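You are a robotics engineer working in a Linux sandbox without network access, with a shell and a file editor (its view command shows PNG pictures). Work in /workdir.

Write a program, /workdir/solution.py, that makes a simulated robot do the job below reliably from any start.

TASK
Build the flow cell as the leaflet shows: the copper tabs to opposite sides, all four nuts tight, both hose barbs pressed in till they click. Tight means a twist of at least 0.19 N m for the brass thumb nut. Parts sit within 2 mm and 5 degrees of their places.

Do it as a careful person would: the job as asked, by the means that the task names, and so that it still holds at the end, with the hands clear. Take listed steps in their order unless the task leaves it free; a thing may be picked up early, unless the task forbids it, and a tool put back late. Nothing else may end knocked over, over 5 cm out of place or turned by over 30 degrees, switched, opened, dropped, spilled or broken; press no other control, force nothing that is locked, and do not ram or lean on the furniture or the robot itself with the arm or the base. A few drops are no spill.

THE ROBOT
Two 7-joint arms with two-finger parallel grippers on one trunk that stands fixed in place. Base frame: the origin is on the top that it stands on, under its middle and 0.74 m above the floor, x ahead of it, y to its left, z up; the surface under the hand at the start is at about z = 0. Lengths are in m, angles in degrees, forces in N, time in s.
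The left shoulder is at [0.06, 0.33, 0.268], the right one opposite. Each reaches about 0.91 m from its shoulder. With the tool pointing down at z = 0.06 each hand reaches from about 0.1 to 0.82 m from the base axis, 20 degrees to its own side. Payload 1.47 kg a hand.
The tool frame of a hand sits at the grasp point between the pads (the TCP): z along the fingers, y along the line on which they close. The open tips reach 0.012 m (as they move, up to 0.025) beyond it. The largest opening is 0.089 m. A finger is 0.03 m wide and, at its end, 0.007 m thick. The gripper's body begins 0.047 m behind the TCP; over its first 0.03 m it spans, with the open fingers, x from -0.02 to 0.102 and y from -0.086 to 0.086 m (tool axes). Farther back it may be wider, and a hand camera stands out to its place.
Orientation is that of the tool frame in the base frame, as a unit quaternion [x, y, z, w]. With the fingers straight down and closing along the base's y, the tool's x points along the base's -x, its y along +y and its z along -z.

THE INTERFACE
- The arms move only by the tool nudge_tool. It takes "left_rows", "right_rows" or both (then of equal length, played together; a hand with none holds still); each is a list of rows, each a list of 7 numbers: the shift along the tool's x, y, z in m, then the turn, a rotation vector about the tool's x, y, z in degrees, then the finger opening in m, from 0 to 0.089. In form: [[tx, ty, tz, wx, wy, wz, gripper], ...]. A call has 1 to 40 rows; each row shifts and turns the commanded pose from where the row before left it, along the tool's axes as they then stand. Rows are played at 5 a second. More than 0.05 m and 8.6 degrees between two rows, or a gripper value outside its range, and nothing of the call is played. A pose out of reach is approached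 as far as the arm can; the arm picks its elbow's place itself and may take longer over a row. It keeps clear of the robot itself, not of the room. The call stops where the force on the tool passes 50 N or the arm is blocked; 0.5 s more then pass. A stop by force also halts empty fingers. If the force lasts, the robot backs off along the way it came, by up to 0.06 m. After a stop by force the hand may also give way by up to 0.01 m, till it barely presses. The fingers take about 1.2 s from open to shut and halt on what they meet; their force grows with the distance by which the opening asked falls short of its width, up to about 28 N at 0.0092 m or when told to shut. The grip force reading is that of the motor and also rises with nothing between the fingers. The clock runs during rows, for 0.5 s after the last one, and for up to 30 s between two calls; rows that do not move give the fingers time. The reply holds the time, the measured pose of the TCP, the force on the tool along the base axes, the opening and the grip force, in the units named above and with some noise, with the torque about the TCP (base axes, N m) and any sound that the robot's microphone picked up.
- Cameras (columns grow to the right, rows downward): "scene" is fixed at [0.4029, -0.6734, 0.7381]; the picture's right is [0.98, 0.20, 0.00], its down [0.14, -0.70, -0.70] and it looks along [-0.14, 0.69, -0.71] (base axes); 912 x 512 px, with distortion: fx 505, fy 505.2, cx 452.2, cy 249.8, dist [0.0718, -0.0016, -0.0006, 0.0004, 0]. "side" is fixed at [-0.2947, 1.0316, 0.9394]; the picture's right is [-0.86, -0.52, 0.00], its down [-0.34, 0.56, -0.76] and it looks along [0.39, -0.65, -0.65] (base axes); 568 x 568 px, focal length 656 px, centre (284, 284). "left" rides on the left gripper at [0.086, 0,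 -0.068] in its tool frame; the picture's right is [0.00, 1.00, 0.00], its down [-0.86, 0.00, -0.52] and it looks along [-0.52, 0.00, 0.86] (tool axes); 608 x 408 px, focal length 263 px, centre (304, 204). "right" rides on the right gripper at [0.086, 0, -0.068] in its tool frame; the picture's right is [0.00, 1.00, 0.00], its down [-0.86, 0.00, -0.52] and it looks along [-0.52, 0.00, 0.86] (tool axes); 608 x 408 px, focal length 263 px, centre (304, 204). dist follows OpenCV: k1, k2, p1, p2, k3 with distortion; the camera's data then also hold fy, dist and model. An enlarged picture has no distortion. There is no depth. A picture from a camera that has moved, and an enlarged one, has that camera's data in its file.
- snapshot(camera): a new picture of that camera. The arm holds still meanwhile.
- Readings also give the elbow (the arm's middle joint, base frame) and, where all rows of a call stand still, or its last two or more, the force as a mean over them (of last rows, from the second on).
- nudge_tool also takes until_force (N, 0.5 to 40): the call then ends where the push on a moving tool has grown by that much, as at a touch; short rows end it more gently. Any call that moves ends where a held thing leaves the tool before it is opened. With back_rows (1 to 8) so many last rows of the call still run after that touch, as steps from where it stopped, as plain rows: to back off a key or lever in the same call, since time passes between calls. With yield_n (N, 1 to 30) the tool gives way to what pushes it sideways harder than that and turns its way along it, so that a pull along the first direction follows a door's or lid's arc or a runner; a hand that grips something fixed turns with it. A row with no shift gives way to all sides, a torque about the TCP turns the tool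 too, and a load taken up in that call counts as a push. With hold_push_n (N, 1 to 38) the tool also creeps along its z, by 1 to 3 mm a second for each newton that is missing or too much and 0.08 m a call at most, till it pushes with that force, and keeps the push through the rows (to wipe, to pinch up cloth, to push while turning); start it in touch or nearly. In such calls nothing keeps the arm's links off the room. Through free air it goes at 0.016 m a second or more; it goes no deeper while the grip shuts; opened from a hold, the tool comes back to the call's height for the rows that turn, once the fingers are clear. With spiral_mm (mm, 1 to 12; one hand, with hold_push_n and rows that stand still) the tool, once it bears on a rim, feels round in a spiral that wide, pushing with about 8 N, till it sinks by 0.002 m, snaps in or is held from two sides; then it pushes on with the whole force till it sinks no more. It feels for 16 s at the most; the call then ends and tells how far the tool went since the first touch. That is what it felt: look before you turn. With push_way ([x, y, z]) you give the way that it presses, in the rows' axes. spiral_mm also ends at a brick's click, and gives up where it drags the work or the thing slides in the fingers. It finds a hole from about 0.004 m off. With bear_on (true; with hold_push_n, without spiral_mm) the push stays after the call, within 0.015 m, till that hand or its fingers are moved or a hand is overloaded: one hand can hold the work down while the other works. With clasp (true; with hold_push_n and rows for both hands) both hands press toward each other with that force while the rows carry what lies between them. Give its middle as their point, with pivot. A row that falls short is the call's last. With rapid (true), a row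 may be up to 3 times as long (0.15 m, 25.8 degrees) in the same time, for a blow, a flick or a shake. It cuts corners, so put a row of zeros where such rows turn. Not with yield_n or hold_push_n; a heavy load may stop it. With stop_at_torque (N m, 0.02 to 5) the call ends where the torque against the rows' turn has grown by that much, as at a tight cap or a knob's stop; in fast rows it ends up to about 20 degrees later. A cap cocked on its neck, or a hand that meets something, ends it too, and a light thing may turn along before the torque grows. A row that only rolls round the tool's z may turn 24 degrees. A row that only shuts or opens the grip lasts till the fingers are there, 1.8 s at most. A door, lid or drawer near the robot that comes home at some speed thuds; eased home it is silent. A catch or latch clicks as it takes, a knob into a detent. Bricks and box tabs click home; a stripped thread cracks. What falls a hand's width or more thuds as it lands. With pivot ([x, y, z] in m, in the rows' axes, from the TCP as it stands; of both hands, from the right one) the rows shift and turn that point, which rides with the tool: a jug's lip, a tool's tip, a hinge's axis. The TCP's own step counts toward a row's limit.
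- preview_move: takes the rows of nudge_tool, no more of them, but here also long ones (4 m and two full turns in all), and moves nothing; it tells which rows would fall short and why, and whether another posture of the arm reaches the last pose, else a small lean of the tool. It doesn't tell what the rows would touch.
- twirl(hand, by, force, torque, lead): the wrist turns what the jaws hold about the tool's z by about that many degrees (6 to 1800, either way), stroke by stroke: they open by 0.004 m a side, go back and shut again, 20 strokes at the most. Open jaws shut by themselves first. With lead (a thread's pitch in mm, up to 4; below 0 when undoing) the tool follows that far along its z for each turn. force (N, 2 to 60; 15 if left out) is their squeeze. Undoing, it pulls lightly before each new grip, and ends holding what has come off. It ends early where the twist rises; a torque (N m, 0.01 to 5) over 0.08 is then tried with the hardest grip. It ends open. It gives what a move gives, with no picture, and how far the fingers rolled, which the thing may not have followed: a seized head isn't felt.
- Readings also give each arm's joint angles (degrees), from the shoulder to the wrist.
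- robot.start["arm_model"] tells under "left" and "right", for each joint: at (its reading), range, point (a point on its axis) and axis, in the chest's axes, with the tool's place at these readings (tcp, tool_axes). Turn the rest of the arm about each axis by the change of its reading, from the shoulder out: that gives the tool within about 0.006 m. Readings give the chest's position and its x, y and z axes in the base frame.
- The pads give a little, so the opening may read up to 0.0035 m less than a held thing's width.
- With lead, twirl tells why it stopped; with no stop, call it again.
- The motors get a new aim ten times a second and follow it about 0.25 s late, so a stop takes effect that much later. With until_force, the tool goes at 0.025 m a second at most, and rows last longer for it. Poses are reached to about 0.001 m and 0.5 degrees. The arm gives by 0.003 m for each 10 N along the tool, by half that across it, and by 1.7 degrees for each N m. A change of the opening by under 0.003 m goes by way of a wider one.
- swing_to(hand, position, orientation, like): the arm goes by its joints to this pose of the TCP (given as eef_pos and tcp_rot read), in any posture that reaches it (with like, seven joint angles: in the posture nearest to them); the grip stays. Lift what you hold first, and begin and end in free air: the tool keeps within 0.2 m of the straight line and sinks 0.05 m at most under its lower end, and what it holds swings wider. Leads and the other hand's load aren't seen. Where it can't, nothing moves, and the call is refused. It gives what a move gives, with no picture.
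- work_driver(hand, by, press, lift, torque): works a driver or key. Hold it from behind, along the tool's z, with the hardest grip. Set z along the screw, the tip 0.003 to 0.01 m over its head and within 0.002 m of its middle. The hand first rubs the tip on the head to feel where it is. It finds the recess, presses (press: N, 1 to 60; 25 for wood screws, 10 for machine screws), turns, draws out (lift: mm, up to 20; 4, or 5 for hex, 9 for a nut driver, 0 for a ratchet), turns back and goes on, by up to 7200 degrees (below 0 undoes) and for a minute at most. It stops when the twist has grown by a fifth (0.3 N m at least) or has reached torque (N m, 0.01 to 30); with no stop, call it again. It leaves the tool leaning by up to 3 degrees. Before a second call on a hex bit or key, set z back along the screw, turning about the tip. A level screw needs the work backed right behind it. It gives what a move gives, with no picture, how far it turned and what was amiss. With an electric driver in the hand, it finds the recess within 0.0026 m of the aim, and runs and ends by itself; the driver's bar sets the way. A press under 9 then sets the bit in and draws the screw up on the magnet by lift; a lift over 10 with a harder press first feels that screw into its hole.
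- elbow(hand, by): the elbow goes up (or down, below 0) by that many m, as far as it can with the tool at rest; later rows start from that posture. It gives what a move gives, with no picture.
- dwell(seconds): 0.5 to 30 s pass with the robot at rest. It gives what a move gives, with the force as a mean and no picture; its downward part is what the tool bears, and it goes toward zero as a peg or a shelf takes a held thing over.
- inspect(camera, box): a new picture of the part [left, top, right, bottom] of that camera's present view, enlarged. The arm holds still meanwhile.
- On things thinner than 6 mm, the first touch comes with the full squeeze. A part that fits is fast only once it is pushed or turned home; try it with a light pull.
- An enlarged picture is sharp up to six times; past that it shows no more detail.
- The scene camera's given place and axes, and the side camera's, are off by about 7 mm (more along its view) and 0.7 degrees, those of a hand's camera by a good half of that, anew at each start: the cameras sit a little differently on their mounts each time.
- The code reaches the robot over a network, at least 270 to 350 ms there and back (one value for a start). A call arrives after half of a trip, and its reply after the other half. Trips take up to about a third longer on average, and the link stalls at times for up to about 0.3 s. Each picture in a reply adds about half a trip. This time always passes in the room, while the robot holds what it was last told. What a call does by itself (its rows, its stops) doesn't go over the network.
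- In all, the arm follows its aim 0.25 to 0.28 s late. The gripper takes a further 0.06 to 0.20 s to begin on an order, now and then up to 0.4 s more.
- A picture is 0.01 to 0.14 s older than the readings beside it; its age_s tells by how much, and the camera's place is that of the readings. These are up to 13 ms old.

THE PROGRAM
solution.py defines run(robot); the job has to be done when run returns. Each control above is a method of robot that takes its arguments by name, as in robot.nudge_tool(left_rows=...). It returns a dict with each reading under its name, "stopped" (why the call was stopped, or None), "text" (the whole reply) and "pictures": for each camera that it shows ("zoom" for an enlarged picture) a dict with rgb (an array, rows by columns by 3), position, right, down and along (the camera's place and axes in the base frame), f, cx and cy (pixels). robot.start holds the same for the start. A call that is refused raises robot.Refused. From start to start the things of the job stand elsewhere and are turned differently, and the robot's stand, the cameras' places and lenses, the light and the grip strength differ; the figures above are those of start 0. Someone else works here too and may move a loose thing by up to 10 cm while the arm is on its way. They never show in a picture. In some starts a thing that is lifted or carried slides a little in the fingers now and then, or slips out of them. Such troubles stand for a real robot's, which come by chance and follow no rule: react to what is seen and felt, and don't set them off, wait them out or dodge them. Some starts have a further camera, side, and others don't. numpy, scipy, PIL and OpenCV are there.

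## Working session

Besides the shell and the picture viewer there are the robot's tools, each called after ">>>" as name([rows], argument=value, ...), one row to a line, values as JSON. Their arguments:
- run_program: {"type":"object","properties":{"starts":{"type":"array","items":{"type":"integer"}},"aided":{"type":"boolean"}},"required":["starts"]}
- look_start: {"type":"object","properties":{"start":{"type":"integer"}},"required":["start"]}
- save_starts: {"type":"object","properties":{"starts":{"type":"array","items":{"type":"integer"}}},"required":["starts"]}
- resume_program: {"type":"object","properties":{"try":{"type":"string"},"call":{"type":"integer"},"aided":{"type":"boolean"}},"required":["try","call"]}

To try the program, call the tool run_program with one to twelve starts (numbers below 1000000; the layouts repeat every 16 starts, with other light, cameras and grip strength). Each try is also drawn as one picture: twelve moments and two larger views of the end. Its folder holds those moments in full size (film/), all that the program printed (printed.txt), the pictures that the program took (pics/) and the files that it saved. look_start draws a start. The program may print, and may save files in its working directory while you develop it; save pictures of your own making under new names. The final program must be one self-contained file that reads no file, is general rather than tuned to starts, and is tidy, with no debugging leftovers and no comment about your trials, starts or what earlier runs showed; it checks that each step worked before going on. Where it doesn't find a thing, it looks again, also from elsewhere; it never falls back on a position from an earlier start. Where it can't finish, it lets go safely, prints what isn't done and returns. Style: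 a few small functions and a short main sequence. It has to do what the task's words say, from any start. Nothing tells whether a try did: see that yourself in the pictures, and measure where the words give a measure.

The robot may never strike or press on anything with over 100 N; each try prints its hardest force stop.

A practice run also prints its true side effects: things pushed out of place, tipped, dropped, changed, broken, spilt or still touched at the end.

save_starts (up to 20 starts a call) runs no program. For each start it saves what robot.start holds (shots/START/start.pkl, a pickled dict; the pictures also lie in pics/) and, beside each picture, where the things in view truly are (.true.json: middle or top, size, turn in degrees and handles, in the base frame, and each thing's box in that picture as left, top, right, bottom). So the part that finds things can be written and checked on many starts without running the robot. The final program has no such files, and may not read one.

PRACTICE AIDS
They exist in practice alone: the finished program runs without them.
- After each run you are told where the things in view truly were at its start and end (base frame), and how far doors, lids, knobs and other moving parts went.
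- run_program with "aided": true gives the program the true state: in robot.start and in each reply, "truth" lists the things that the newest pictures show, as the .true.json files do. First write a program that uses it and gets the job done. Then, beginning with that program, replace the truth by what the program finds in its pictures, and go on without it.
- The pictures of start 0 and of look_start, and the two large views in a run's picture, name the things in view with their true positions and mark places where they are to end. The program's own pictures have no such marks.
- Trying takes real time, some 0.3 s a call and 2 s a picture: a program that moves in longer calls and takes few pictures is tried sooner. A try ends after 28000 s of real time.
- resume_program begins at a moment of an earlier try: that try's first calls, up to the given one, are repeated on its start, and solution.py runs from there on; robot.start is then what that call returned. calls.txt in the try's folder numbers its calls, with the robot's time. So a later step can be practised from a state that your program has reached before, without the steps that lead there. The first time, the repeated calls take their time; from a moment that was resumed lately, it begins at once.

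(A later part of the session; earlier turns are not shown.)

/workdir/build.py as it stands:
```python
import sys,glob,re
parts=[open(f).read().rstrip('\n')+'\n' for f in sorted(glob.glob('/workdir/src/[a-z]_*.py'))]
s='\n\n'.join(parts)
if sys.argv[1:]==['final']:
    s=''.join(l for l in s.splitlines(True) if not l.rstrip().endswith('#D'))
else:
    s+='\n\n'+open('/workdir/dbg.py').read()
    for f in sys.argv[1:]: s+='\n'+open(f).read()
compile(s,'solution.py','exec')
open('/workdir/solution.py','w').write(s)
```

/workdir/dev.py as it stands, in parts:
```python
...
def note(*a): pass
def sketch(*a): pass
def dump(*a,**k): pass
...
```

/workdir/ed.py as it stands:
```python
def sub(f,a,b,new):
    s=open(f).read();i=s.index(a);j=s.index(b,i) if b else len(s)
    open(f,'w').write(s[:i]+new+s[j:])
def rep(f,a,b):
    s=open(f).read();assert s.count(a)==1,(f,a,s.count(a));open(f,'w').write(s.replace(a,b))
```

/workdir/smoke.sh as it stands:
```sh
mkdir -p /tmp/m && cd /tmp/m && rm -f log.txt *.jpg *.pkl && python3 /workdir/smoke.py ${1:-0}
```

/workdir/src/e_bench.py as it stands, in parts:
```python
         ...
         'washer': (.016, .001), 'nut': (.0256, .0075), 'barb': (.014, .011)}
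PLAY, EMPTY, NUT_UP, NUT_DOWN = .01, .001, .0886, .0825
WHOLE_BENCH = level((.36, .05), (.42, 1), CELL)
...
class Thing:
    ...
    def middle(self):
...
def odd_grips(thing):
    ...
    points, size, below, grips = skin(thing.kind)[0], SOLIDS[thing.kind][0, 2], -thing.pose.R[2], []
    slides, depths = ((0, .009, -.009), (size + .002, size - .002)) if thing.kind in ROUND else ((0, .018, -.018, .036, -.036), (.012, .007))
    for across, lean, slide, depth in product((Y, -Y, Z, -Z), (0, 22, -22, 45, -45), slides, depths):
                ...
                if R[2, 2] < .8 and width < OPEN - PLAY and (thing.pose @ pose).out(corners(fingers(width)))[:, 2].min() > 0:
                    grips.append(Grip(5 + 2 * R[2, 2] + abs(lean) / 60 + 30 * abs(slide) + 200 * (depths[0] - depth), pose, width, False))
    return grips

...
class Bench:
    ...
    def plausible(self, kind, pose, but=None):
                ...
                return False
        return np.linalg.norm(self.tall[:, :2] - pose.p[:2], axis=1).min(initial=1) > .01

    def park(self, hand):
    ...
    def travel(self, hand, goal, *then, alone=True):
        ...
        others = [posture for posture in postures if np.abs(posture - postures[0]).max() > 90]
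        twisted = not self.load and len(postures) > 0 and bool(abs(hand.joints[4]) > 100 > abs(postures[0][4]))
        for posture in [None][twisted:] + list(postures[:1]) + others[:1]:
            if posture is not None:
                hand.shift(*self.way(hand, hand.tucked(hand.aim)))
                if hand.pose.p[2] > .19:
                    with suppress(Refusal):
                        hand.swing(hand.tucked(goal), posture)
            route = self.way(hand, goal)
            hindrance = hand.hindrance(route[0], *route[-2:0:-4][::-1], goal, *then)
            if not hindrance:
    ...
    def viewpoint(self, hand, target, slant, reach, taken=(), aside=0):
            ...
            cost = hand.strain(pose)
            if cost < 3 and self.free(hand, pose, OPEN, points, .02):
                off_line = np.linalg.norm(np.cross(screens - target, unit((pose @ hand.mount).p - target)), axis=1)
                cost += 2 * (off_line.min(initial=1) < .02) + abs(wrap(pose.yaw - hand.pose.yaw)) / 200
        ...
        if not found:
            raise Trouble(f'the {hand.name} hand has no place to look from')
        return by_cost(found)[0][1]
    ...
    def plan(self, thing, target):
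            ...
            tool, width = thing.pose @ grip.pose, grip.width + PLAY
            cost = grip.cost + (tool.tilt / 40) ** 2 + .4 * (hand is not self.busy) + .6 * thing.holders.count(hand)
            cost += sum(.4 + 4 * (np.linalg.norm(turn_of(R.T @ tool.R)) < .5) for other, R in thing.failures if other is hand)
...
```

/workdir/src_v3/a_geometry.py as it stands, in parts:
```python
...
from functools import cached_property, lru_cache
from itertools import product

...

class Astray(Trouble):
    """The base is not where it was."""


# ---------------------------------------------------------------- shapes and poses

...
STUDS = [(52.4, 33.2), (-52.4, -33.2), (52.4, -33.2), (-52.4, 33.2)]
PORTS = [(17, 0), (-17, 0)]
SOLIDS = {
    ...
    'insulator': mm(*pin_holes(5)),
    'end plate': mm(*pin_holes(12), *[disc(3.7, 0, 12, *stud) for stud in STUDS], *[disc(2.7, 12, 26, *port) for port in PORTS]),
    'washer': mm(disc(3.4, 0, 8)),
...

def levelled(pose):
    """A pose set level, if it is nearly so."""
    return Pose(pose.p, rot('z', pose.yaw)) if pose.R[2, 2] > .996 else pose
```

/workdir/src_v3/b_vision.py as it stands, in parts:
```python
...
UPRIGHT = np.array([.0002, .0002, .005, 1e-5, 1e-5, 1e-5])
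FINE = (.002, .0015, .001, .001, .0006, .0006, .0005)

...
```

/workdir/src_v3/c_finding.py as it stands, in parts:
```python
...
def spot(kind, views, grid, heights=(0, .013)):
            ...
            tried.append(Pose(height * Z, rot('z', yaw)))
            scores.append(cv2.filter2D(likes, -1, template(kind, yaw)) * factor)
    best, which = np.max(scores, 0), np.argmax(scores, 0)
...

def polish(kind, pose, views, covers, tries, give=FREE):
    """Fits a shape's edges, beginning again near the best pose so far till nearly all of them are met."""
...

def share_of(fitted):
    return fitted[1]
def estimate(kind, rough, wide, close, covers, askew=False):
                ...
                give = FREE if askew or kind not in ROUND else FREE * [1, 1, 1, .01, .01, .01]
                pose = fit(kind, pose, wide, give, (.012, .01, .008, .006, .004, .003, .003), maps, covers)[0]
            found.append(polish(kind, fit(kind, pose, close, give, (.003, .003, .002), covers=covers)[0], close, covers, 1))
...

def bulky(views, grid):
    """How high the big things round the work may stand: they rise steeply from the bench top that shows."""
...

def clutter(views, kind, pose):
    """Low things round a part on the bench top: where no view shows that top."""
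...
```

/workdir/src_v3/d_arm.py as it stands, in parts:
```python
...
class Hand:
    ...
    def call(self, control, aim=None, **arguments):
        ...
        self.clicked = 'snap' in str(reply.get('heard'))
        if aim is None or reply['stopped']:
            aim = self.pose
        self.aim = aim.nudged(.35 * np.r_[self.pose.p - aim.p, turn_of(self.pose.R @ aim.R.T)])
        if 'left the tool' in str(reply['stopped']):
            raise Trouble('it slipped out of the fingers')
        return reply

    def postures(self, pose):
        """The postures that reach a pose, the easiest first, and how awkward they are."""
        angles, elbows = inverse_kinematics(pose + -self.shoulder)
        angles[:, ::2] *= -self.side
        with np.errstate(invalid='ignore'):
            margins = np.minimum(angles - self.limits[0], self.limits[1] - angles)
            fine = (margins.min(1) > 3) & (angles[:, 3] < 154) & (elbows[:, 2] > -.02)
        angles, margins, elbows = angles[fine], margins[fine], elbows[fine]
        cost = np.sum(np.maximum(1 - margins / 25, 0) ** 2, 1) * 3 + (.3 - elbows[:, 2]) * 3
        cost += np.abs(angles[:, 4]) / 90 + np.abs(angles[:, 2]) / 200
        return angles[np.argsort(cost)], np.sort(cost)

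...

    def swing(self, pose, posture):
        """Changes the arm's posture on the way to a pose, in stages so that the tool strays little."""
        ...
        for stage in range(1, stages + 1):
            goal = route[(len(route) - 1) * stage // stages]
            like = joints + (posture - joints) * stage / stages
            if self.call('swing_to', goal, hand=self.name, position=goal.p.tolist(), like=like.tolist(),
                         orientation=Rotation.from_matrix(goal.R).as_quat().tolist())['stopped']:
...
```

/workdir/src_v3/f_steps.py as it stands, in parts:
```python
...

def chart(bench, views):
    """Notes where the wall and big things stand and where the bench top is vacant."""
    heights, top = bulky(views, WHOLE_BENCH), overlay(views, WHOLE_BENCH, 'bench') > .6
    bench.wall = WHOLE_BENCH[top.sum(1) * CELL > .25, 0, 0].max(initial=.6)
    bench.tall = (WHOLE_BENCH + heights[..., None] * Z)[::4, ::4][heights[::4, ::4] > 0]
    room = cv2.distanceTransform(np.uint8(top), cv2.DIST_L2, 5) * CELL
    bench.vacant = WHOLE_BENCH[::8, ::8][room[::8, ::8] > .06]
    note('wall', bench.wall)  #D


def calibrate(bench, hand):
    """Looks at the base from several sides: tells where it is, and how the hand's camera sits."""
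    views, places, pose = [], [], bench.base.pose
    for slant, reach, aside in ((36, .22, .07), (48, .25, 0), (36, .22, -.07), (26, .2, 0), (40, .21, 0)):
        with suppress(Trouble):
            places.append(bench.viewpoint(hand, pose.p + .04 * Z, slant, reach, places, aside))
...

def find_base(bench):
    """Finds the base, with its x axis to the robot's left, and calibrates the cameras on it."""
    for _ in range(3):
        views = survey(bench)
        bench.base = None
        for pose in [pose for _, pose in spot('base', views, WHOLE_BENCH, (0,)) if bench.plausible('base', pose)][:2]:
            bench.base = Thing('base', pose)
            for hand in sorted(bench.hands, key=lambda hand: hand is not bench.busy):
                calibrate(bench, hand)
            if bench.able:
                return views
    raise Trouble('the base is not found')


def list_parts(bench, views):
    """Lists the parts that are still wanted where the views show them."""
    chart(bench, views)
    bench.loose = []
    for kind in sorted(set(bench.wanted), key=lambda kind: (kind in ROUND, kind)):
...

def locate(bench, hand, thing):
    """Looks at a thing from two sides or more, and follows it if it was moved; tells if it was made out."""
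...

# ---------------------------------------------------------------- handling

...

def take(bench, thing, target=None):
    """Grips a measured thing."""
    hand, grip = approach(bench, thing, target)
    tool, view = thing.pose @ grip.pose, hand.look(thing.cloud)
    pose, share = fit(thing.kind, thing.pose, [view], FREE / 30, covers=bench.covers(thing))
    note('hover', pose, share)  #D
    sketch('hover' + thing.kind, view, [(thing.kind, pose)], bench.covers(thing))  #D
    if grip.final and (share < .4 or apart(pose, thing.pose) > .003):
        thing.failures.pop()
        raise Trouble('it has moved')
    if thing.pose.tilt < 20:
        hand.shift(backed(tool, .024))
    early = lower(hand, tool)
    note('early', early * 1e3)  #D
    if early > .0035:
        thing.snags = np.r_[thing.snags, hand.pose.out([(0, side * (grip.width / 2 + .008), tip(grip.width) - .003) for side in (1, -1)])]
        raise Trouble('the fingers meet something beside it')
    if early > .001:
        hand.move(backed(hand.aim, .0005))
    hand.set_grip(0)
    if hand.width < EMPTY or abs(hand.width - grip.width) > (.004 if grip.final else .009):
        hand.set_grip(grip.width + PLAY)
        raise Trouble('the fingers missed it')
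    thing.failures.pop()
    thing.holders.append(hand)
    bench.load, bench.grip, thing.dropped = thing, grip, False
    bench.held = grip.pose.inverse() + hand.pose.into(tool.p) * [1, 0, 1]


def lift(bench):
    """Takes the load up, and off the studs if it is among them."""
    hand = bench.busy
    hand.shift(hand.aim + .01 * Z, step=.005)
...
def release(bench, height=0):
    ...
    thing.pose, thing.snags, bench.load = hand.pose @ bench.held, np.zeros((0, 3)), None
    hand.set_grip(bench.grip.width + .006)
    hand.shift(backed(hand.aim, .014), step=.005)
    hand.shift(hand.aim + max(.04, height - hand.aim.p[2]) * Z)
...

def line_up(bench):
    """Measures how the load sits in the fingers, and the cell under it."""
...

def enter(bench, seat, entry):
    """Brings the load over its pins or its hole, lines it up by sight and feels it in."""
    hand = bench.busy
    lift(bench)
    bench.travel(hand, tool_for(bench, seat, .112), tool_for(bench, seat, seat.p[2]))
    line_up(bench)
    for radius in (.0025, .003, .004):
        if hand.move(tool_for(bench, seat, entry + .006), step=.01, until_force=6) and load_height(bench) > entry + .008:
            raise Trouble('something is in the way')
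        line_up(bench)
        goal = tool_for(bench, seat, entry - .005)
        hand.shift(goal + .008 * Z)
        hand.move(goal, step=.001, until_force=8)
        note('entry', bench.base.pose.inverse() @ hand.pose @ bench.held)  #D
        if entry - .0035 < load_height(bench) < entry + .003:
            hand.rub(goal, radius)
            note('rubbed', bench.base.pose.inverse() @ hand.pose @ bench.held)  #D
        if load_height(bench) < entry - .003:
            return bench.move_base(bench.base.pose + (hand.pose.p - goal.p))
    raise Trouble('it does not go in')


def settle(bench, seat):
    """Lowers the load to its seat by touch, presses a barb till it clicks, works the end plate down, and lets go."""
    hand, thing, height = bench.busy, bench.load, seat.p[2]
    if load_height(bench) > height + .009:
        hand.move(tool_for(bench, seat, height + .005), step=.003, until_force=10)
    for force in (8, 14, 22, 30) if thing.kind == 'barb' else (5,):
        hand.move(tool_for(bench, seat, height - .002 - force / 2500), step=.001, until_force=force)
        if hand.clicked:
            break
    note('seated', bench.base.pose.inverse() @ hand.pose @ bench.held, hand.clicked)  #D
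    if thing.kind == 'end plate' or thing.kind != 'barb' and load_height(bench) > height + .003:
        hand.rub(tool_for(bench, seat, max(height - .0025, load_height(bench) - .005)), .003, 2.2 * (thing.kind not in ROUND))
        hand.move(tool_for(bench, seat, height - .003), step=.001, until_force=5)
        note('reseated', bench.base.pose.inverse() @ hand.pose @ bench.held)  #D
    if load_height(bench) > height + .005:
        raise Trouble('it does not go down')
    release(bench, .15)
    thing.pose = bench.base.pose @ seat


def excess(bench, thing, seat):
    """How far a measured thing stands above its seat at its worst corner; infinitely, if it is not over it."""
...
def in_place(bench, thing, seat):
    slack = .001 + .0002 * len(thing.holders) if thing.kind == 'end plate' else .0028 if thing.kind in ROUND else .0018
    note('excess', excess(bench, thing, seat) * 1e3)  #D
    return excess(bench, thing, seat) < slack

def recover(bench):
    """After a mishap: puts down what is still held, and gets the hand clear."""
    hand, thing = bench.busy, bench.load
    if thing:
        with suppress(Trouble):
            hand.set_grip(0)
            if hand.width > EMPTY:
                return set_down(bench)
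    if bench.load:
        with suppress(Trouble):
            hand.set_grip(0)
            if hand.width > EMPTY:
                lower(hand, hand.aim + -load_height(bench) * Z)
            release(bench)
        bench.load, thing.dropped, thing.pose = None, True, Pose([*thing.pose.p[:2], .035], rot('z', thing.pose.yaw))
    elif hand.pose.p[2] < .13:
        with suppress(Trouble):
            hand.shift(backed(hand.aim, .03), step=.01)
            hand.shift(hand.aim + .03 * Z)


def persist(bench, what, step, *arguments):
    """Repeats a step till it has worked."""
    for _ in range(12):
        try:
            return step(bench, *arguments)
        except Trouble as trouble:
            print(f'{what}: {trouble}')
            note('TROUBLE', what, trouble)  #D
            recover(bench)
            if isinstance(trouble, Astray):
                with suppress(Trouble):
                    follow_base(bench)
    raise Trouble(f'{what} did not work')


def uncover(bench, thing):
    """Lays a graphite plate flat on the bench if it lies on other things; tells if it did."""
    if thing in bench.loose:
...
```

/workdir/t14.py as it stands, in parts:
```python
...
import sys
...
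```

View /workdir/v/a.png

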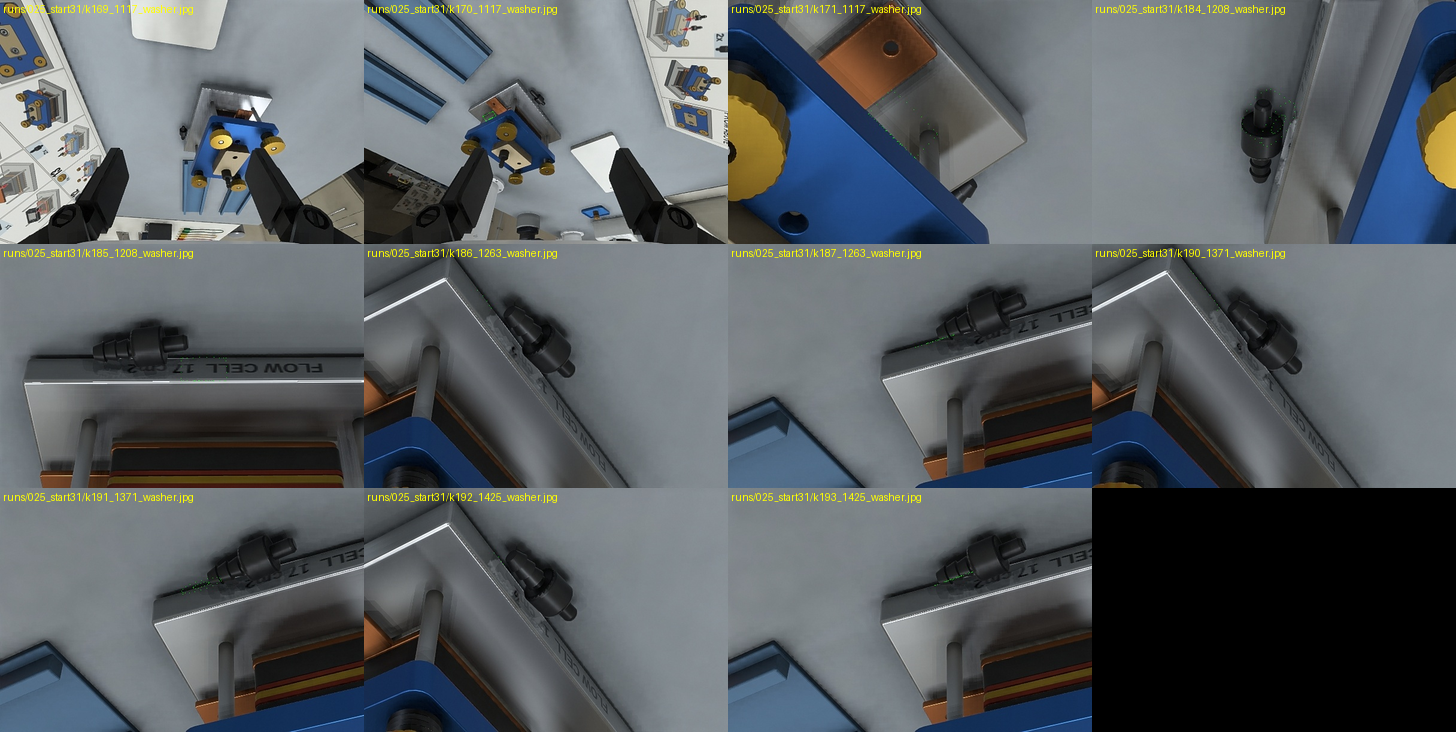

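```bash
cd /workdir && grep -h -A1 -E " early " runs/025_start{23,25,29,4}/log.txt | grep -oE "w[0-9.]+/[0-9]+" | sort | uniq -c | sort -k2 | awk '{printf "%s:%s ",$2,$1}'; echo; grep -h " measured " runs/025_start*/log.txt | grep -oE "t0\.0\) [0-9.]+ (barb|washer|nut)" | awk '{print $3, substr($2,1,4)}' | sort | uniq -c | awk '{printf "%s %s:%s  ",$2,$3,$1}'
cat > p1.py <<'E'
from ed import *
A,B,C,D,E,F,G=['src/'+n+'.py' for n in('a_geometry','b_vision','c_finding','d_arm','e_bench','f_steps','g_main')]
rep(A,'''class Astray(Trouble):
    """The base is not where it was."""


''','')
rep(A,'PORTS = [(17, 0), (-17, 0)]','PORTS = [(18, 0), (-18, 0)]')
rep(A,'disc(2.7, 12, 26, *port)','disc(3.2, 12, 26, *port)')
rep(A,'from itertools import product','from itertools import islice, product')
rep(A,'''def levelled(pose):
    """A pose set level, if it is nearly so."""
    return Pose(pose.p, rot('z', pose.yaw)) if pose.R[2, 2] > .996 else pose''','''def levelled(pose, limit=5):
    """A pose set level, if it is nearly so."""
    return Pose(pose.p, rot('z', pose.yaw)) if pose.R[2, 2] > 0 and pose.tilt < limit else pose''')
rep(B,'''FINE = (''','''SEATED = np.array([.001, .001, .005, .03, .03, .02])
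COARSE = (.012, .01, .008, .006, .004, .003, .003)
FINE = (''')
rep(C,"cv2.filter2D(likes, -1, template(kind, yaw)) * factor","cv2.filter2D(likes, -1, template(kind, yaw), borderType=cv2.BORDER_CONSTANT) * factor")
sub(C,'def polish(','def share_of(','''def sunk(kind, pose, covers):
    """If a small part would reach into the bench top or into a big thing."""
    core = pose.out(.55 * middle(kind) + .45 * cloud(kind))
    gaps = [distance(prisms[:2], frame.into(core)).min() for frame, prisms in covers if prisms[0, 2] > .02]
    return kind in ROUND and (pose.out(cloud(kind))[:, 2].min() < -.0025 or min(gaps, default=0) < -.001)


def polish(kind, pose, views, covers, tries, give=FREE):
    """Fits a shape's edges, beginning again near the best pose so far till nearly all of them are met."""
    def refine(start):
        end, share = fit(kind, start, views, give, covers=covers)
        return end, share * (.4 if sunk(kind, end, covers) else 1)

    best, chance, size = refine(pose), np.random.default_rng(0), np.abs(cloud(kind)).max()
    spread = np.minimum(give, (.002 if kind in ROUND else .006) * np.repeat((1, 1 / size), 3))
    for attempt in range(tries):
        if best[1] > (.7 if kind in ('barb', 'base') else .8):
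            break
        pose = best[0].nudged(chance.normal(size=6) * chance.integers(2, size=6) * spread) if attempt else pose
        best = max(best, refine(fit(kind, pose, views, give, (.004, .003, .003, .002), covers=covers)[0]), key=share_of)
    return best


''')
rep(C,"(.012, .01, .008, .006, .004, .003, .003), maps","COARSE, maps")
sub(C,'def bulky(','def clutter(','''def base_likeness(pose, views):
    """How well the base's edges are met near a pose in the three views that show that place best."""
    shares = []
    for view in sorted(views, key=lambda view: view.trust(pose.p[None, None])[0, 0])[-3:]:
        rough = fit('base', pose, [view], FLAT, COARSE, [likeness(view, 'base')])[0]
        shares.append(polish('base', rough, [view], (), 4, FLAT)[1])
    return np.mean(shares)


def bulky(views, grid):
    """How high the big things round the work may stand: they rise steeply, and those at the back have upright sides."""
    floor = cv2.blur(overlay(views, grid, 'bench', 'rack', 'end plate', 'gasket', 'collector', 'membrane'), (3, 3)) > .45
    labels = cv2.connectedComponents(np.uint8(floor), connectivity=4)[1]
    covered = np.uint8(labels != np.bincount(labels[floor]).argmax())
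    depth = CELL * cv2.distanceTransform(covered, cv2.DIST_L2, 5)
    near = CELL * cv2.distanceTransform(np.uint8(depth < .064), cv2.DIST_L2, 5) < .09
    broad = cv2.dilate(cv2.erode(covered, np.ones((41, 53))), np.ones((41, 61))) * (grid[..., 0] > .4)
    return np.minimum(2.4 * np.maximum(depth * near, CELL * np.cumsum(np.maximum.accumulate(broad), 0)), .28)


''')

# arm
rep(D,'''        if aim is None or reply['stopped']:
            aim = self.pose
        self.aim = aim.nudged(.35 * np.r_[self.pose.p - aim.p, turn_of(self.pose.R @ aim.R.T)])
        if 'left the tool' in str(reply['stopped']):
            raise Trouble('it slipped out of the fingers')
        return reply
''','''        if aim is None or reply['stopped']:
            aim = self.pose
        error = np.r_[self.pose.p - aim.p, turn_of(self.pose.R @ aim.R.T)]
        short = 'out of reach' in reply['text'] and np.linalg.norm(error * np.repeat((1, .1), 3)) > .006
        self.aim = self.pose if short else aim.nudged(.35 * error)
        if 'left the tool' in str(reply['stopped']):
            raise Trouble('it slipped out of the fingers')
        if short:
            raise Refusal(f'the {self.name} hand fell short')
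        return reply
''')
rep(D,"(angles[:, 3] < 154) &","(np.abs(angles[:, 3] - 98) < 56) &")
rep(D,"np.abs(angles[:, 2]) / 200\n","np.abs(angles[:, 2]) / 200 + (np.maximum(70 - angles[:, 3], 0) / 20) ** 2\n")
rep(D,'''    def swing(self''','''    def squeeze(self, width):
        """Grips something about so wide, with the full force but no further; tells if there is something."""
        self.set_grip(width - .011)
        if self.holding and self.grip > max(self.width - .0065, .003):
            self.set_grip(self.width - .01)
        return self.holding

    @property
    def holding(self):
        return self.width > self.grip + .001

    def swing(self''')
rep(D,'''            goal = route[(len(route) - 1) * stage // stages]
''','''            goal = route[(len(route) - 1) * stage // stages]
            goal += max(pose.p[2] - goal.p[2], 0) * Z
''')

# bench
rep(E,"PLAY, EMPTY, NUT_UP, NUT_DOWN = .01, .001, .0886, .0825","PLAY, NUT_UP, NUT_DOWN = .01, .0886, .0825")
rep(E,"((0, .009, -.009), (size","((0, .0105, -.0105), (size")
rep(E,'''                    grips.append(Grip(5 + 2 * R[2, 2] + abs(lean) / 60 + 30 * abs(slide) + 200 * (depths[0] - depth), pose, width, False))
''','''                    cost = 2 * R[2, 2] + abs(lean) / 60 + 30 * abs(slide) + 200 * (depths[0] - depth)
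                    grips.append(Grip(5 + cost + abs(across[2]) * (thing.kind in ROUND), pose, width, False))
''')
rep(E,'''        return np.linalg.norm(self.tall[:, :2] - pose.p[:2], axis=1).min(initial=1) > .01
''','''        feet = [Pose(), *(Pose(hand.shoulder) for hand in self.hands)]
        return min(apart(pose, foot) for foot in feet) > .08 and np.linalg.norm(self.tall[:, :2] - pose.p[:2], axis=1).min(initial=1) > .005
''')
rep(E,'''        twisted = not self.load and len(postures) > 0 and bool(abs(hand.joints[4]) > 100 > abs(postures[0][4]))
''','''        twisted = not self.load and any(abs(hand.joints[i]) > 100 > abs(posture[i]) for posture in postures[:1] for i in (2, 4))
''')
rep(E,'''                hand.shift(*self.way(hand, hand.tucked(hand.aim)))
                if hand.pose.p[2] > .19:
''','''                with suppress(Refusal):
                    hand.shift(*self.way(hand, hand.tucked(hand.aim)))
                if hand.pose.p[2] > .13:
''')
rep(E,'''            if cost < 3 and self.free(hand, pose, OPEN, points, .02):
''','''            if cost < 3 and all(apart(pose, other) > .02 for other in taken) and self.free(hand, pose, OPEN, points, .02):
''')
rep(E,"raise Trouble(f'the {hand.name} hand has no place to look from')","raise Refusal(f'the {hand.name} hand has no place to look from')")
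rep(E,".6 * thing.holders.count(hand)",".4 * thing.holders.count(hand)")

# steps
sub(F,'def chart(','def calibrate(','''def chart(bench, views):
    """Notes where the wall and big things stand and where the bench top is vacant; far from the base, nothing counts as free."""
    heights, top = bulky(views, WHOLE_BENCH)[::4, ::4], overlay(views, WHOLE_BENCH, 'bench') > .6
    bench.wall, grid = WHOLE_BENCH[top.sum(1) * CELL > .25, 0, 0].max(initial=.6), WHOLE_BENCH[::4, ::4]
    if bench.able:
        heights = np.maximum(heights, .2 * (np.abs(grid[..., 1] - bench.base.pose.p[1]) > .64))
    lowest = cv2.erode(heights, np.ones((3, 3)))
    sides = [grid[(lowest < z - .03) & (z < heights)] + (z - .03) * Z for z in np.arange(.04, .28, .02)]
    bench.tall = np.concatenate([(grid + heights[..., None] * Z)[heights > 0], *sides])
    room = cv2.distanceTransform(np.uint8(top), cv2.DIST_L2, 5) * CELL
    bench.vacant = WHOLE_BENCH[::8, ::8][room[::8, ::8] > .06]
    note('wall', bench.wall)  #D


''')
sub(F,'def find_base(','def list_parts(','''def find_base(bench):
    """Finds the base, with its x axis to the robot's left, and calibrates the cameras on it."""
    for _ in range(3):
        views, bench.base = survey(bench), None
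        spots = [pose for _, pose in spot('base', views, WHOLE_BENCH, (0,))
                 if bench.plausible('base', pose) and min(apart(pose, Pose(hand.shoulder)) for hand in bench.hands) < .6]
        pose, share = max([(pose, base_likeness(pose, views)) for pose in spots[:12]], key=share_of, default=(None, 0))
        note('base', pose, share)  #D
        if share > .38:
            bench.base = Thing('base', pose)
            for hand in sorted(bench.hands, key=lambda hand: hand is not bench.busy):
                calibrate(bench, hand)
            if bench.able:
                return views
    raise Trouble('the base is not found')


''')
sub(F,'def locate(','# ---------------------------------------------------------------- handling','''def stations(bench, first, thing):
    """Takes a hand from place to place round a thing, and then the other hand; yields the hand at each."""
    for hand in sorted(bench.able, key=lambda hand: hand is not first):
        places = []
        for slant, reach in ((42, .27),) * 4 + ((30, .27), (52, .33)):
            hand.grip = OPEN
            with suppress(Refusal):
                places.append(bench.viewpoint(hand, thing.middle, slant, reach, places))
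                bench.travel(hand, places[-1])
                yield hand


def merit(fitted):
    """How much a fit says: a barb's edges show less well than others, and a small ring is met by chance."""
    pose, share, kind = fitted
    return share + .04 * (kind == 'barb') - (.05 + .1 * (10 < pose.tilt < 80)) * (kind == 'washer')


def locate(bench, first, thing):
    """Looks at a thing from two sides or more, and follows it if it was moved; tells if it was made out."""
    expected, wide, close, best = thing.pose, [], [], (thing.pose, 0, thing.kind)
    kinds = {'washer', 'barb'} & {*bench.wanted} if thing.kind in ('washer', 'barb') else {thing.kind}
    for count, hand in enumerate(islice(stations(bench, first, thing), 4), 1):
        wide.append(hand.look())
        thing.pose = guess(bench, thing, wide, expected)
        close.append(hand.look(thing.cloud))
        if count > 1:
            dump(thing.kind, wide=wide, close=close, rough=thing.pose, expected=expected, covers=bench.covers(thing), known=[[t.kind, t.pose] for t in bench.things(thing)])  #D
            views = [near if near.inside(near.project(thing.cloud)).mean() > .7 else far for near, far in zip(close, wide)][-3:]
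            fits = [(*estimate(kind, thing.pose, wide[-3:], views, bench.covers(thing), count > 2), kind) for kind in sorted(kinds)]
            best = max((best[0], best[1] - .06, best[2]), *fits, key=merit)
            note('measured', fits)  #D
            for view in views: sketch(best[2], view, [(best[2], best[0])], bench.covers(thing))  #D
            if merit(best) > .72 - .05 * (count > 2):
                break
    pose, _, kind = best
    if merit(best) > .45:
        thing.kind, thing.pose, thing.snags = kind, pose, np.r_[thing.snags, clutter(wide, kind, pose)]
    return merit(best) > .45


def measure(bench, thing, target=None):
    """Measures a loose part with the hand that is likely to take it."""
    listed = Thing(thing.kind, thing.pose)
    hand = bench.plan(thing, target)[0] or min(bench.able, key=lambda hand: abs(apart(Pose(hand.shoulder), thing.pose) - .4))
    if not locate(bench, hand, thing):
        bench.loose = [other for other in bench.loose if other is not thing and not (thing.dropped and other.kind == thing.kind)]
        bench.absent.append(listed)
        raise Trouble('it is not where it seemed to be')
    if thing.kind != listed.kind:
        raise Trouble(f'what was taken for it is a {thing.kind}')


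def follow_base(bench):
    """Finds the base again, near its place or by what lies on top of it."""
    views = [hand.look() for hand in islice(stations(bench, bench.busy, bench.base), 2)]
    top, before = [thing for thing in (bench.base, *bench.built) if thing.kind not in ROUND][-1], bench.base.pose
    spots = spot(top.kind, views, level(before.p[:2], (.16, .16), CELL), top.pose.p[2:]) if views else []
    fits = [(before, .45)]
    for pose in [before] + [pose for _, pose in spots[:3]]:
        bench.move_base(Pose(pose.p, rot('z', wrap(2 * (pose.yaw - before.yaw)) / 2) @ before.R))
        fits.append(polish('base', bench.base.pose, views, bench.covers(), 0, FLAT))
        bench.move_base(fit('base', bench.base.pose, views, FLAT, COARSE, covers=bench.covers())[0])
        fits.append(polish('base', bench.base.pose, views, bench.covers(), 4, FLAT))
    note('followed', before, fits)  #D
    bench.move_base(max(fits, key=share_of)[0])
    for view in views: sketch('followed', view, [('base', bench.base.pose)], bench.covers())  #D


def track(bench, mark, view, thing):
    """Measures where the cell stands, by its base or its end plate, while thing hides a part of it."""
    covers = [(other.pose, SOLIDS[other.kind]) for other in (*bench.built, thing) if other is not mark]
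    pose, share = polish(mark.kind, mark.pose, [view], covers, 8, NEAR)
    if share < .55:
        rough = fit(mark.kind, mark.pose, [view], FLAT, COARSE[2:], covers=covers)[0]
        further, more = polish(mark.kind, rough, [view], covers, 8, FLAT)
        pose, share = (further, more) if more > share + .1 else (pose, share)
    note('mark', pose, share)  #D
    if share < .45:
        sketch('lost' + thing.kind, view, [(mark.kind, pose)])  #D
        raise Trouble('the cell is not made out')
    bench.move_base(pose @ mark.pose.inverse() @ bench.base.pose)


def sight_cell(bench, hand, thing):
    """Measures the cell anew, and a part on or over it; tells if that part was made out."""
    mark = next((other for other in bench.built if other.kind == 'end plate'), bench.base)
    view, place, held = hand.look(np.r_[thing.cloud, mark.cloud]), bench.base.pose.inverse() @ thing.pose, thing is bench.load
    dump('cell', view=view, base=bench.base.pose, kind=thing.kind, pose=thing.pose, covers=bench.covers(thing), held=held)  #D
    if thing.kind != 'end plate':
        track(bench, mark, view, thing)
    thing.pose = thing.pose if held else bench.base.pose @ place
    give = FREE / 10 if held else UPRIGHT if thing.kind in ROUND else SEATED
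    pose, share = polish(thing.kind, thing.pose, [view], bench.covers(thing), 16, give)
    if thing.kind in ROUND and held and abs(pose.p[2] - thing.pose.p[2]) < .003:
        pose = fit(thing.kind, Pose([*pose.p[:2], thing.pose.p[2]], pose.R), [view], LEVEL, (.003, .002, *FINE))[0]
    note('cell', thing.kind, bench.base.pose.inverse() @ pose, share, 'world', pose, 'moved', np.linalg.norm(pose.p - thing.pose.p) * 1e3)  #D
    sketch('cell' + thing.kind, view, [(thing.kind, pose), (mark.kind, mark.pose)])  #D
    if share > .5:
        thing.pose = levelled(pose, 2.5 if held and thing.kind not in ROUND else 5)
    return share > .5


''')
sub(F,'def take(','def lift(','''def take(bench, thing, target=None):
    """Grips a measured thing; if it lies on the stack, with the finger tips clear of the plate under it."""
    if len(thing.failures) > (1 if thing.cloud[:, 2].min() < .008 else 2) and bench.base.gap(thing.middle) > .004:
        drag(bench, thing)
        raise Trouble('it had to be pulled free')
    hand, grip = approach(bench, thing, target)
    tool, view = thing.pose @ grip.pose, hand.look(thing.cloud)
    pose, share = fit(thing.kind, thing.pose, [view], FREE / 30, covers=bench.covers(thing))
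    note('hover', pose, share)  #D
    sketch('hover' + thing.kind, view, [(thing.kind, pose)], bench.covers(thing))  #D
    if grip.final and (share < .4 or apart(pose, thing.pose) > .003):
        thing.failures.pop()
        raise Trouble('it has moved')
    if thing.pose.tilt < 20:
        hand.shift(backed(tool, .024))
    stacked = grip.final and bench.built and bench.base.gap(thing.middle) < .004 and thing.pose.p[2] < bench.built[-1].cloud[:, 2].max() + .003
    early = lower(hand, backed(tool, max(.0003 - GRIPS[thing.kind][1], 0) if stacked else 0))
    note('early', early * 1e3)  #D
    if early > .0035:
        thing.snags = np.r_[thing.snags, hand.pose.out([(0, side * (grip.width / 2 + .008), tip(grip.width) - .003) for side in (1, -1)])]
        raise Trouble('the fingers meet something beside it')
    if early > .001:
        hand.move(backed(hand.aim, .0005))
    if not hand.squeeze(grip.width) or abs(hand.width - grip.width) > (.004 if grip.final else .009):
        hand.set_grip(max(grip.width, hand.width) + PLAY)
        raise Trouble('the fingers missed it')
    thing.holders.append(hand)
    bench.load, bench.grip, thing.dropped, thing.failures = thing, grip._replace(width=hand.width), False, []
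    bench.held = grip.pose.inverse() + hand.pose.into(tool.p) * [1, 0, 1]


''')
rep(F,'def take(','''def way_out(bench, thing):
    """The level shift that takes a part farthest from the things round it."""
    points = np.r_[bench.obstacles(thing), thing.snags]
    points = points[np.linalg.norm((points - thing.middle)[:, :2], axis=1) < .15]
    shifts = rot('z', np.arange(0, 360, 15)) @ X * .04
    crowding = [sum(np.exp(-thing.gap(points - shift * part) / .006).sum() for part in (.3, .6, 1)) for shift in shifts]
    return shifts[np.argmin(crowding)]


def drag(bench, thing):
    """Pulls a part away from what hems it in, with the finger tips pressed on its top."""
    shift, points, thing.failures = way_out(bench, thing), bench.obstacles(thing), []
    flat = thing.kind not in ROUND and thing.pose.tilt < 45
    width, yaw = (.062, thing.pose.yaw + 90) if flat else (.002, np.degrees(np.arctan2(shift[1], shift[0])) + 90)
    top = [*(thing.middle + .1 * shift)[:2], thing.cloud[:, 2].max() + tip(width)]
    tools = [(hand, Pose(top, down(yaw + spin))) for hand in bench.able for spin in (0, 180)]
    ways = [(hand.strain(tool, tool + shift), hand, tool) for hand, tool in tools if bench.free(hand, tool, width, points, -.002)]
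    for _, hand, tool in by_cost(ways):
        hand.grip = width
        note('drag', hand.name, tool, shift * 1e3)  #D
        with suppress(Refusal):
            bench.travel(hand, tool + .03 * Z, tool, tool + shift)
            lower(hand, tool + -.003 * Z)
            if hand.pose.p[2] > .004 + tip(width) > tool.p[2] - .04 and hand.pose.p[2] < tool.p[2] - .002:
                hand.move(hand.aim + (.004 + tip(width) - hand.aim.p[2]) * Z, step=.002, until_force=4)
            pressed = hand.aim + -.003 * Z
            hand.move(pressed, pressed + shift, step=.004)
            thing.pose, thing.snags = thing.pose + shift / 2, np.zeros((0, 3))
            return hand.shift(hand.aim + .04 * Z, step=.01)


def take(''')
rep(F,"    hand.set_grip(bench.grip.width + .006)\n","    hand.set_grip(bench.grip.width + .007)\n")
sub(F,'def enter(','def excess(','''def enter(bench, seat, entry):
    """Brings the load over its pins or its hole, lines it up by sight and feels it in."""
    hand, drift = bench.busy, np.zeros(3)
    lift(bench)
    bench.travel(hand, tool_for(bench, seat, .112), tool_for(bench, seat, seat.p[2]))
    line_up(bench)
    for radius in (.0025, .003, .004):
        if hand.move(tool_for(bench, seat, entry + .006), step=.01, until_force=6) and load_height(bench) > entry + .008:
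            raise Trouble('something is in the way')
        line_up(bench)
        goal = tool_for(bench, seat, entry - .005)
        hand.shift(goal + .008 * Z)
        hand.move(goal, step=.001, until_force=8)
        note('entry', bench.base.pose.inverse() @ hand.pose @ bench.held)  #D
        for _ in range(2):
            if entry - .003 <= load_height(bench) < entry + .003 and firm(bench):
                hand.rub(goal + -drift, radius)
                drift += .8 * (hand.pose.p - goal.p) * [1, 1, 0]
                note('rubbed', bench.base.pose.inverse() @ hand.pose @ bench.held)  #D
        if load_height(bench) < entry - .003:
            return bench.move_base(bench.base.pose + (hand.pose.p - goal.p))
    raise Trouble('it does not go in')


def settle(bench, seat):
    """Lowers the load to its seat by touch, presses a barb till it clicks, works a plate down, and lets go."""
    hand, thing, height = bench.busy, bench.load, seat.p[2]
    if load_height(bench) > height + .009:
        hand.move(tool_for(bench, seat, height + .005), step=.003, until_force=10)
    for force in (8, 14, 22, 30) if thing.kind == 'barb' else (5,):
        hand.move(tool_for(bench, seat, height - .002 - force / 2500), step=.001, until_force=force)
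        if hand.clicked:
            break
    note('seated', bench.base.pose.inverse() @ hand.pose @ bench.held, hand.clicked)  #D
    stuck = thing.kind not in ('washer', 'barb') and load_height(bench) > height + .0035 and firm(bench)
    if stuck or thing.kind == 'end plate':
        hand.rub(tool_for(bench, seat, max(height - .0025, load_height(bench) - .005)), .003, 2.2 * (thing.kind not in ROUND))
        hand.move(tool_for(bench, seat, height - .003), step=.001, until_force=5)
        note('reseated', bench.base.pose.inverse() @ hand.pose @ bench.held)  #D
    if load_height(bench) > height + .005 and thing.kind != 'washer' and firm(bench):
        raise Trouble('it does not go down')
    release(bench, .15)
    thing.pose = bench.base.pose @ seat


''')
rep(F,'''def line_up(bench):''','''def firm(bench):
    """If the load still sits in the fingers as it was gripped, by their opening."""
    return abs(bench.busy.width - bench.grip.width) < .002


def line_up(bench):''')
rep(F,"else .0028 if thing.kind in ROUND else .0018\n","else .0028\n")
sub(F,'def recover(','def uncover(','''def recover(bench):
    """After a mishap: puts down what is still held, and gets the hand clear."""
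    hand, thing = bench.busy, bench.load
    if thing:
        with suppress(Trouble):
            hand.set_grip(hand.grip)
            if hand.holding:
                return set_down(bench)
    if bench.load:
        with suppress(Trouble):
            hand.set_grip(hand.grip)
            if hand.holding:
                lower(hand, hand.aim + -load_height(bench) * Z)
            release(bench)
        bench.load, thing.dropped, thing.pose = None, True, Pose([*thing.pose.p[:2], .035], rot('z', thing.pose.yaw))
    elif hand.pose.p[2] < .13:
        with suppress(Trouble):
            hand.shift(backed(hand.aim, .03), step=.01)
            hand.shift(hand.aim + .03 * Z)


def persist(bench, what, step, *arguments):
    """Repeats a step till it has worked; after a mishap near the base, which may have slid, it finds that again."""
    for _ in range(16):
        try:
            return step(bench, *arguments)
        except Trouble as trouble:
            print(f'{what}: {trouble}')
            note('TROUBLE', what, trouble)  #D
            near = bench.base.gap(bench.busy.pose.p) < .05
            recover(bench)
            if near:
                with suppress(Trouble):
                    follow_base(bench)
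    raise Trouble(f'{what} did not work')


''')
E
python3 p1.py && python3 build.py && echo ok
```

```text
w0.0/14:1 w13.8/28:1 w13.9/28:2 w14.0/28:1 w14.1/28:1 w14.2/28:1 w14.3/27:1 w14.3/28:2 w14.4/28:1 w14.6/27:1 w14.6/28:3 w14.7/27:1 w14.8/28:1 w14.9/28:1 w15.0/28:1 w15.1/28:1 w15.4/28:1 w15.6/28:2 w15.7/28:1 w15.8/28:1 w15.9/28:1 w16.1/29:1 w16.3/27:1 w25.1/28:3 w25.4/0:1 w25.4/28:1 w25.5/28:2 w25.6/28:3 w25.9/28:3 w26.0/28:1 w26.1/28:1 w26.3/28:1 w26.4/0:1 w26.4/28:1 w33.8/28:1 w33.9/28:1 w34.0/28:1 w34.1/28:1 w34.2/28:1 w35.7/0:1 w51.7/27:2 w51.7/28:1 w51.8/27:5 w51.8/28:1 w51.9/27:3 w51.9/28:3 w52.0/27:4 w52.0/28:5 w52.1/27:5 w52.1/28:2 w52.2/27:3 w52.3/27:1 w52.3/28:2 w61.8/0:1 w62.1/0:1 
barb 0.58:1  barb 0.60:1  barb 0.62:1  barb 0.65:1  barb 0.70:2  barb 0.71:1  barb 0.73:1  barb 0.75:1  barb 0.76:2  barb 0.77:3  barb 0.78:5  nut 0.00:1  nut 0.71:1  nut 0.72:1  nut 0.75:1  nut 0.80:1  nut 0.84:1  nut 0.85:1  nut 0.86:1  nut 0.87:3  nut 0.89:1  nut 0.91:3  nut 0.92:3  nut 0.94:2  nut 0.95:2  nut 0.96:3  nut 0.97:3  nut 0.98:1  washer 0.74:1  washer 0.85:1  washer 0.88:2  washer 0.96:3  washer 0.97:5  washer 0.98:6  washer 0.99:5  washer 1.00:9  ok
```

```bash
cd /workdir && python3 - <<'E'
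from ed import *
F='src/f_steps.py'
sub(F,"            lower(hand, tool + -.003 * Z)\n            if hand.pose.p[2] > .004","            pressed =","            hand.move(Pose([*tool.p[:2], tip(width)], tool.R), step=.002, until_force=4)\n")
E
cat > nt.py <<'E'
def tighten(bench): note('tighten skipped')
E
cat > x1.py <<'E'
_rng=np.random.default_rng(int(_time.time()*1000)%2**31)
_P={'collector':.25,'graphite':.25,'gasket':.3,'membrane':.3,'insulator':.25,'end plate':.3,'washer':.3,'nut':.35,'barb':.6}
_enter,_take=enter,take
def enter(bench,seat,entry):
    thing,hand=bench.load,bench.busy
    if not hasattr(thing,'tested'):
        thing.tested=_rng.random()<_P[thing.kind]
        if thing.tested:
            lift(bench)
            route=bench.way(hand,tool_for(bench,seat,.112));route=route[:_rng.integers(1,len(route)+1)]
            if not hand.hindrance(*route[::4],route[-1]):
                rows=hand.rows(route+[route[-1]],.045)[:40];hand.grip=bench.grip.width+.02
                for row,_ in rows[-4:]: row[6]=hand.grip
                hand.call('nudge_tool',rows[-1][1],**{hand.name+'_rows':[r for r,_ in rows]})
                thing.force=_rng.random()<.3
                raise Trouble('TEST drop')
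    return _enter(bench,seat,entry)
def take(bench,thing,target=None):
    if getattr(thing,'force',False) and thing.cloud[:,2].min()<.004 and bench.base.gap(thing.middle)>.004:
        thing.force=False;drag(bench,thing);raise Trouble('TEST drag')
    return _take(bench,thing,target)
E
python3 build.py && sh smoke.sh 0 2>&1 | tail -5; python3 t14.py 31 22 0 9
```

```text
putting in the collector: the fingers missed it
putting in the collector: the fingers missed it
putting in the collector: the fingers missed it
putting in the collector: it had to be pulled free
Stopped: putting in the collector did not work. Not put in: collector, graphite, gasket, membrane, gasket, graphite, collector, insulator, end plate, washer, washer, washer, washer, nut, nut, nut, nut, barb, barb. The nuts are not tight.
```

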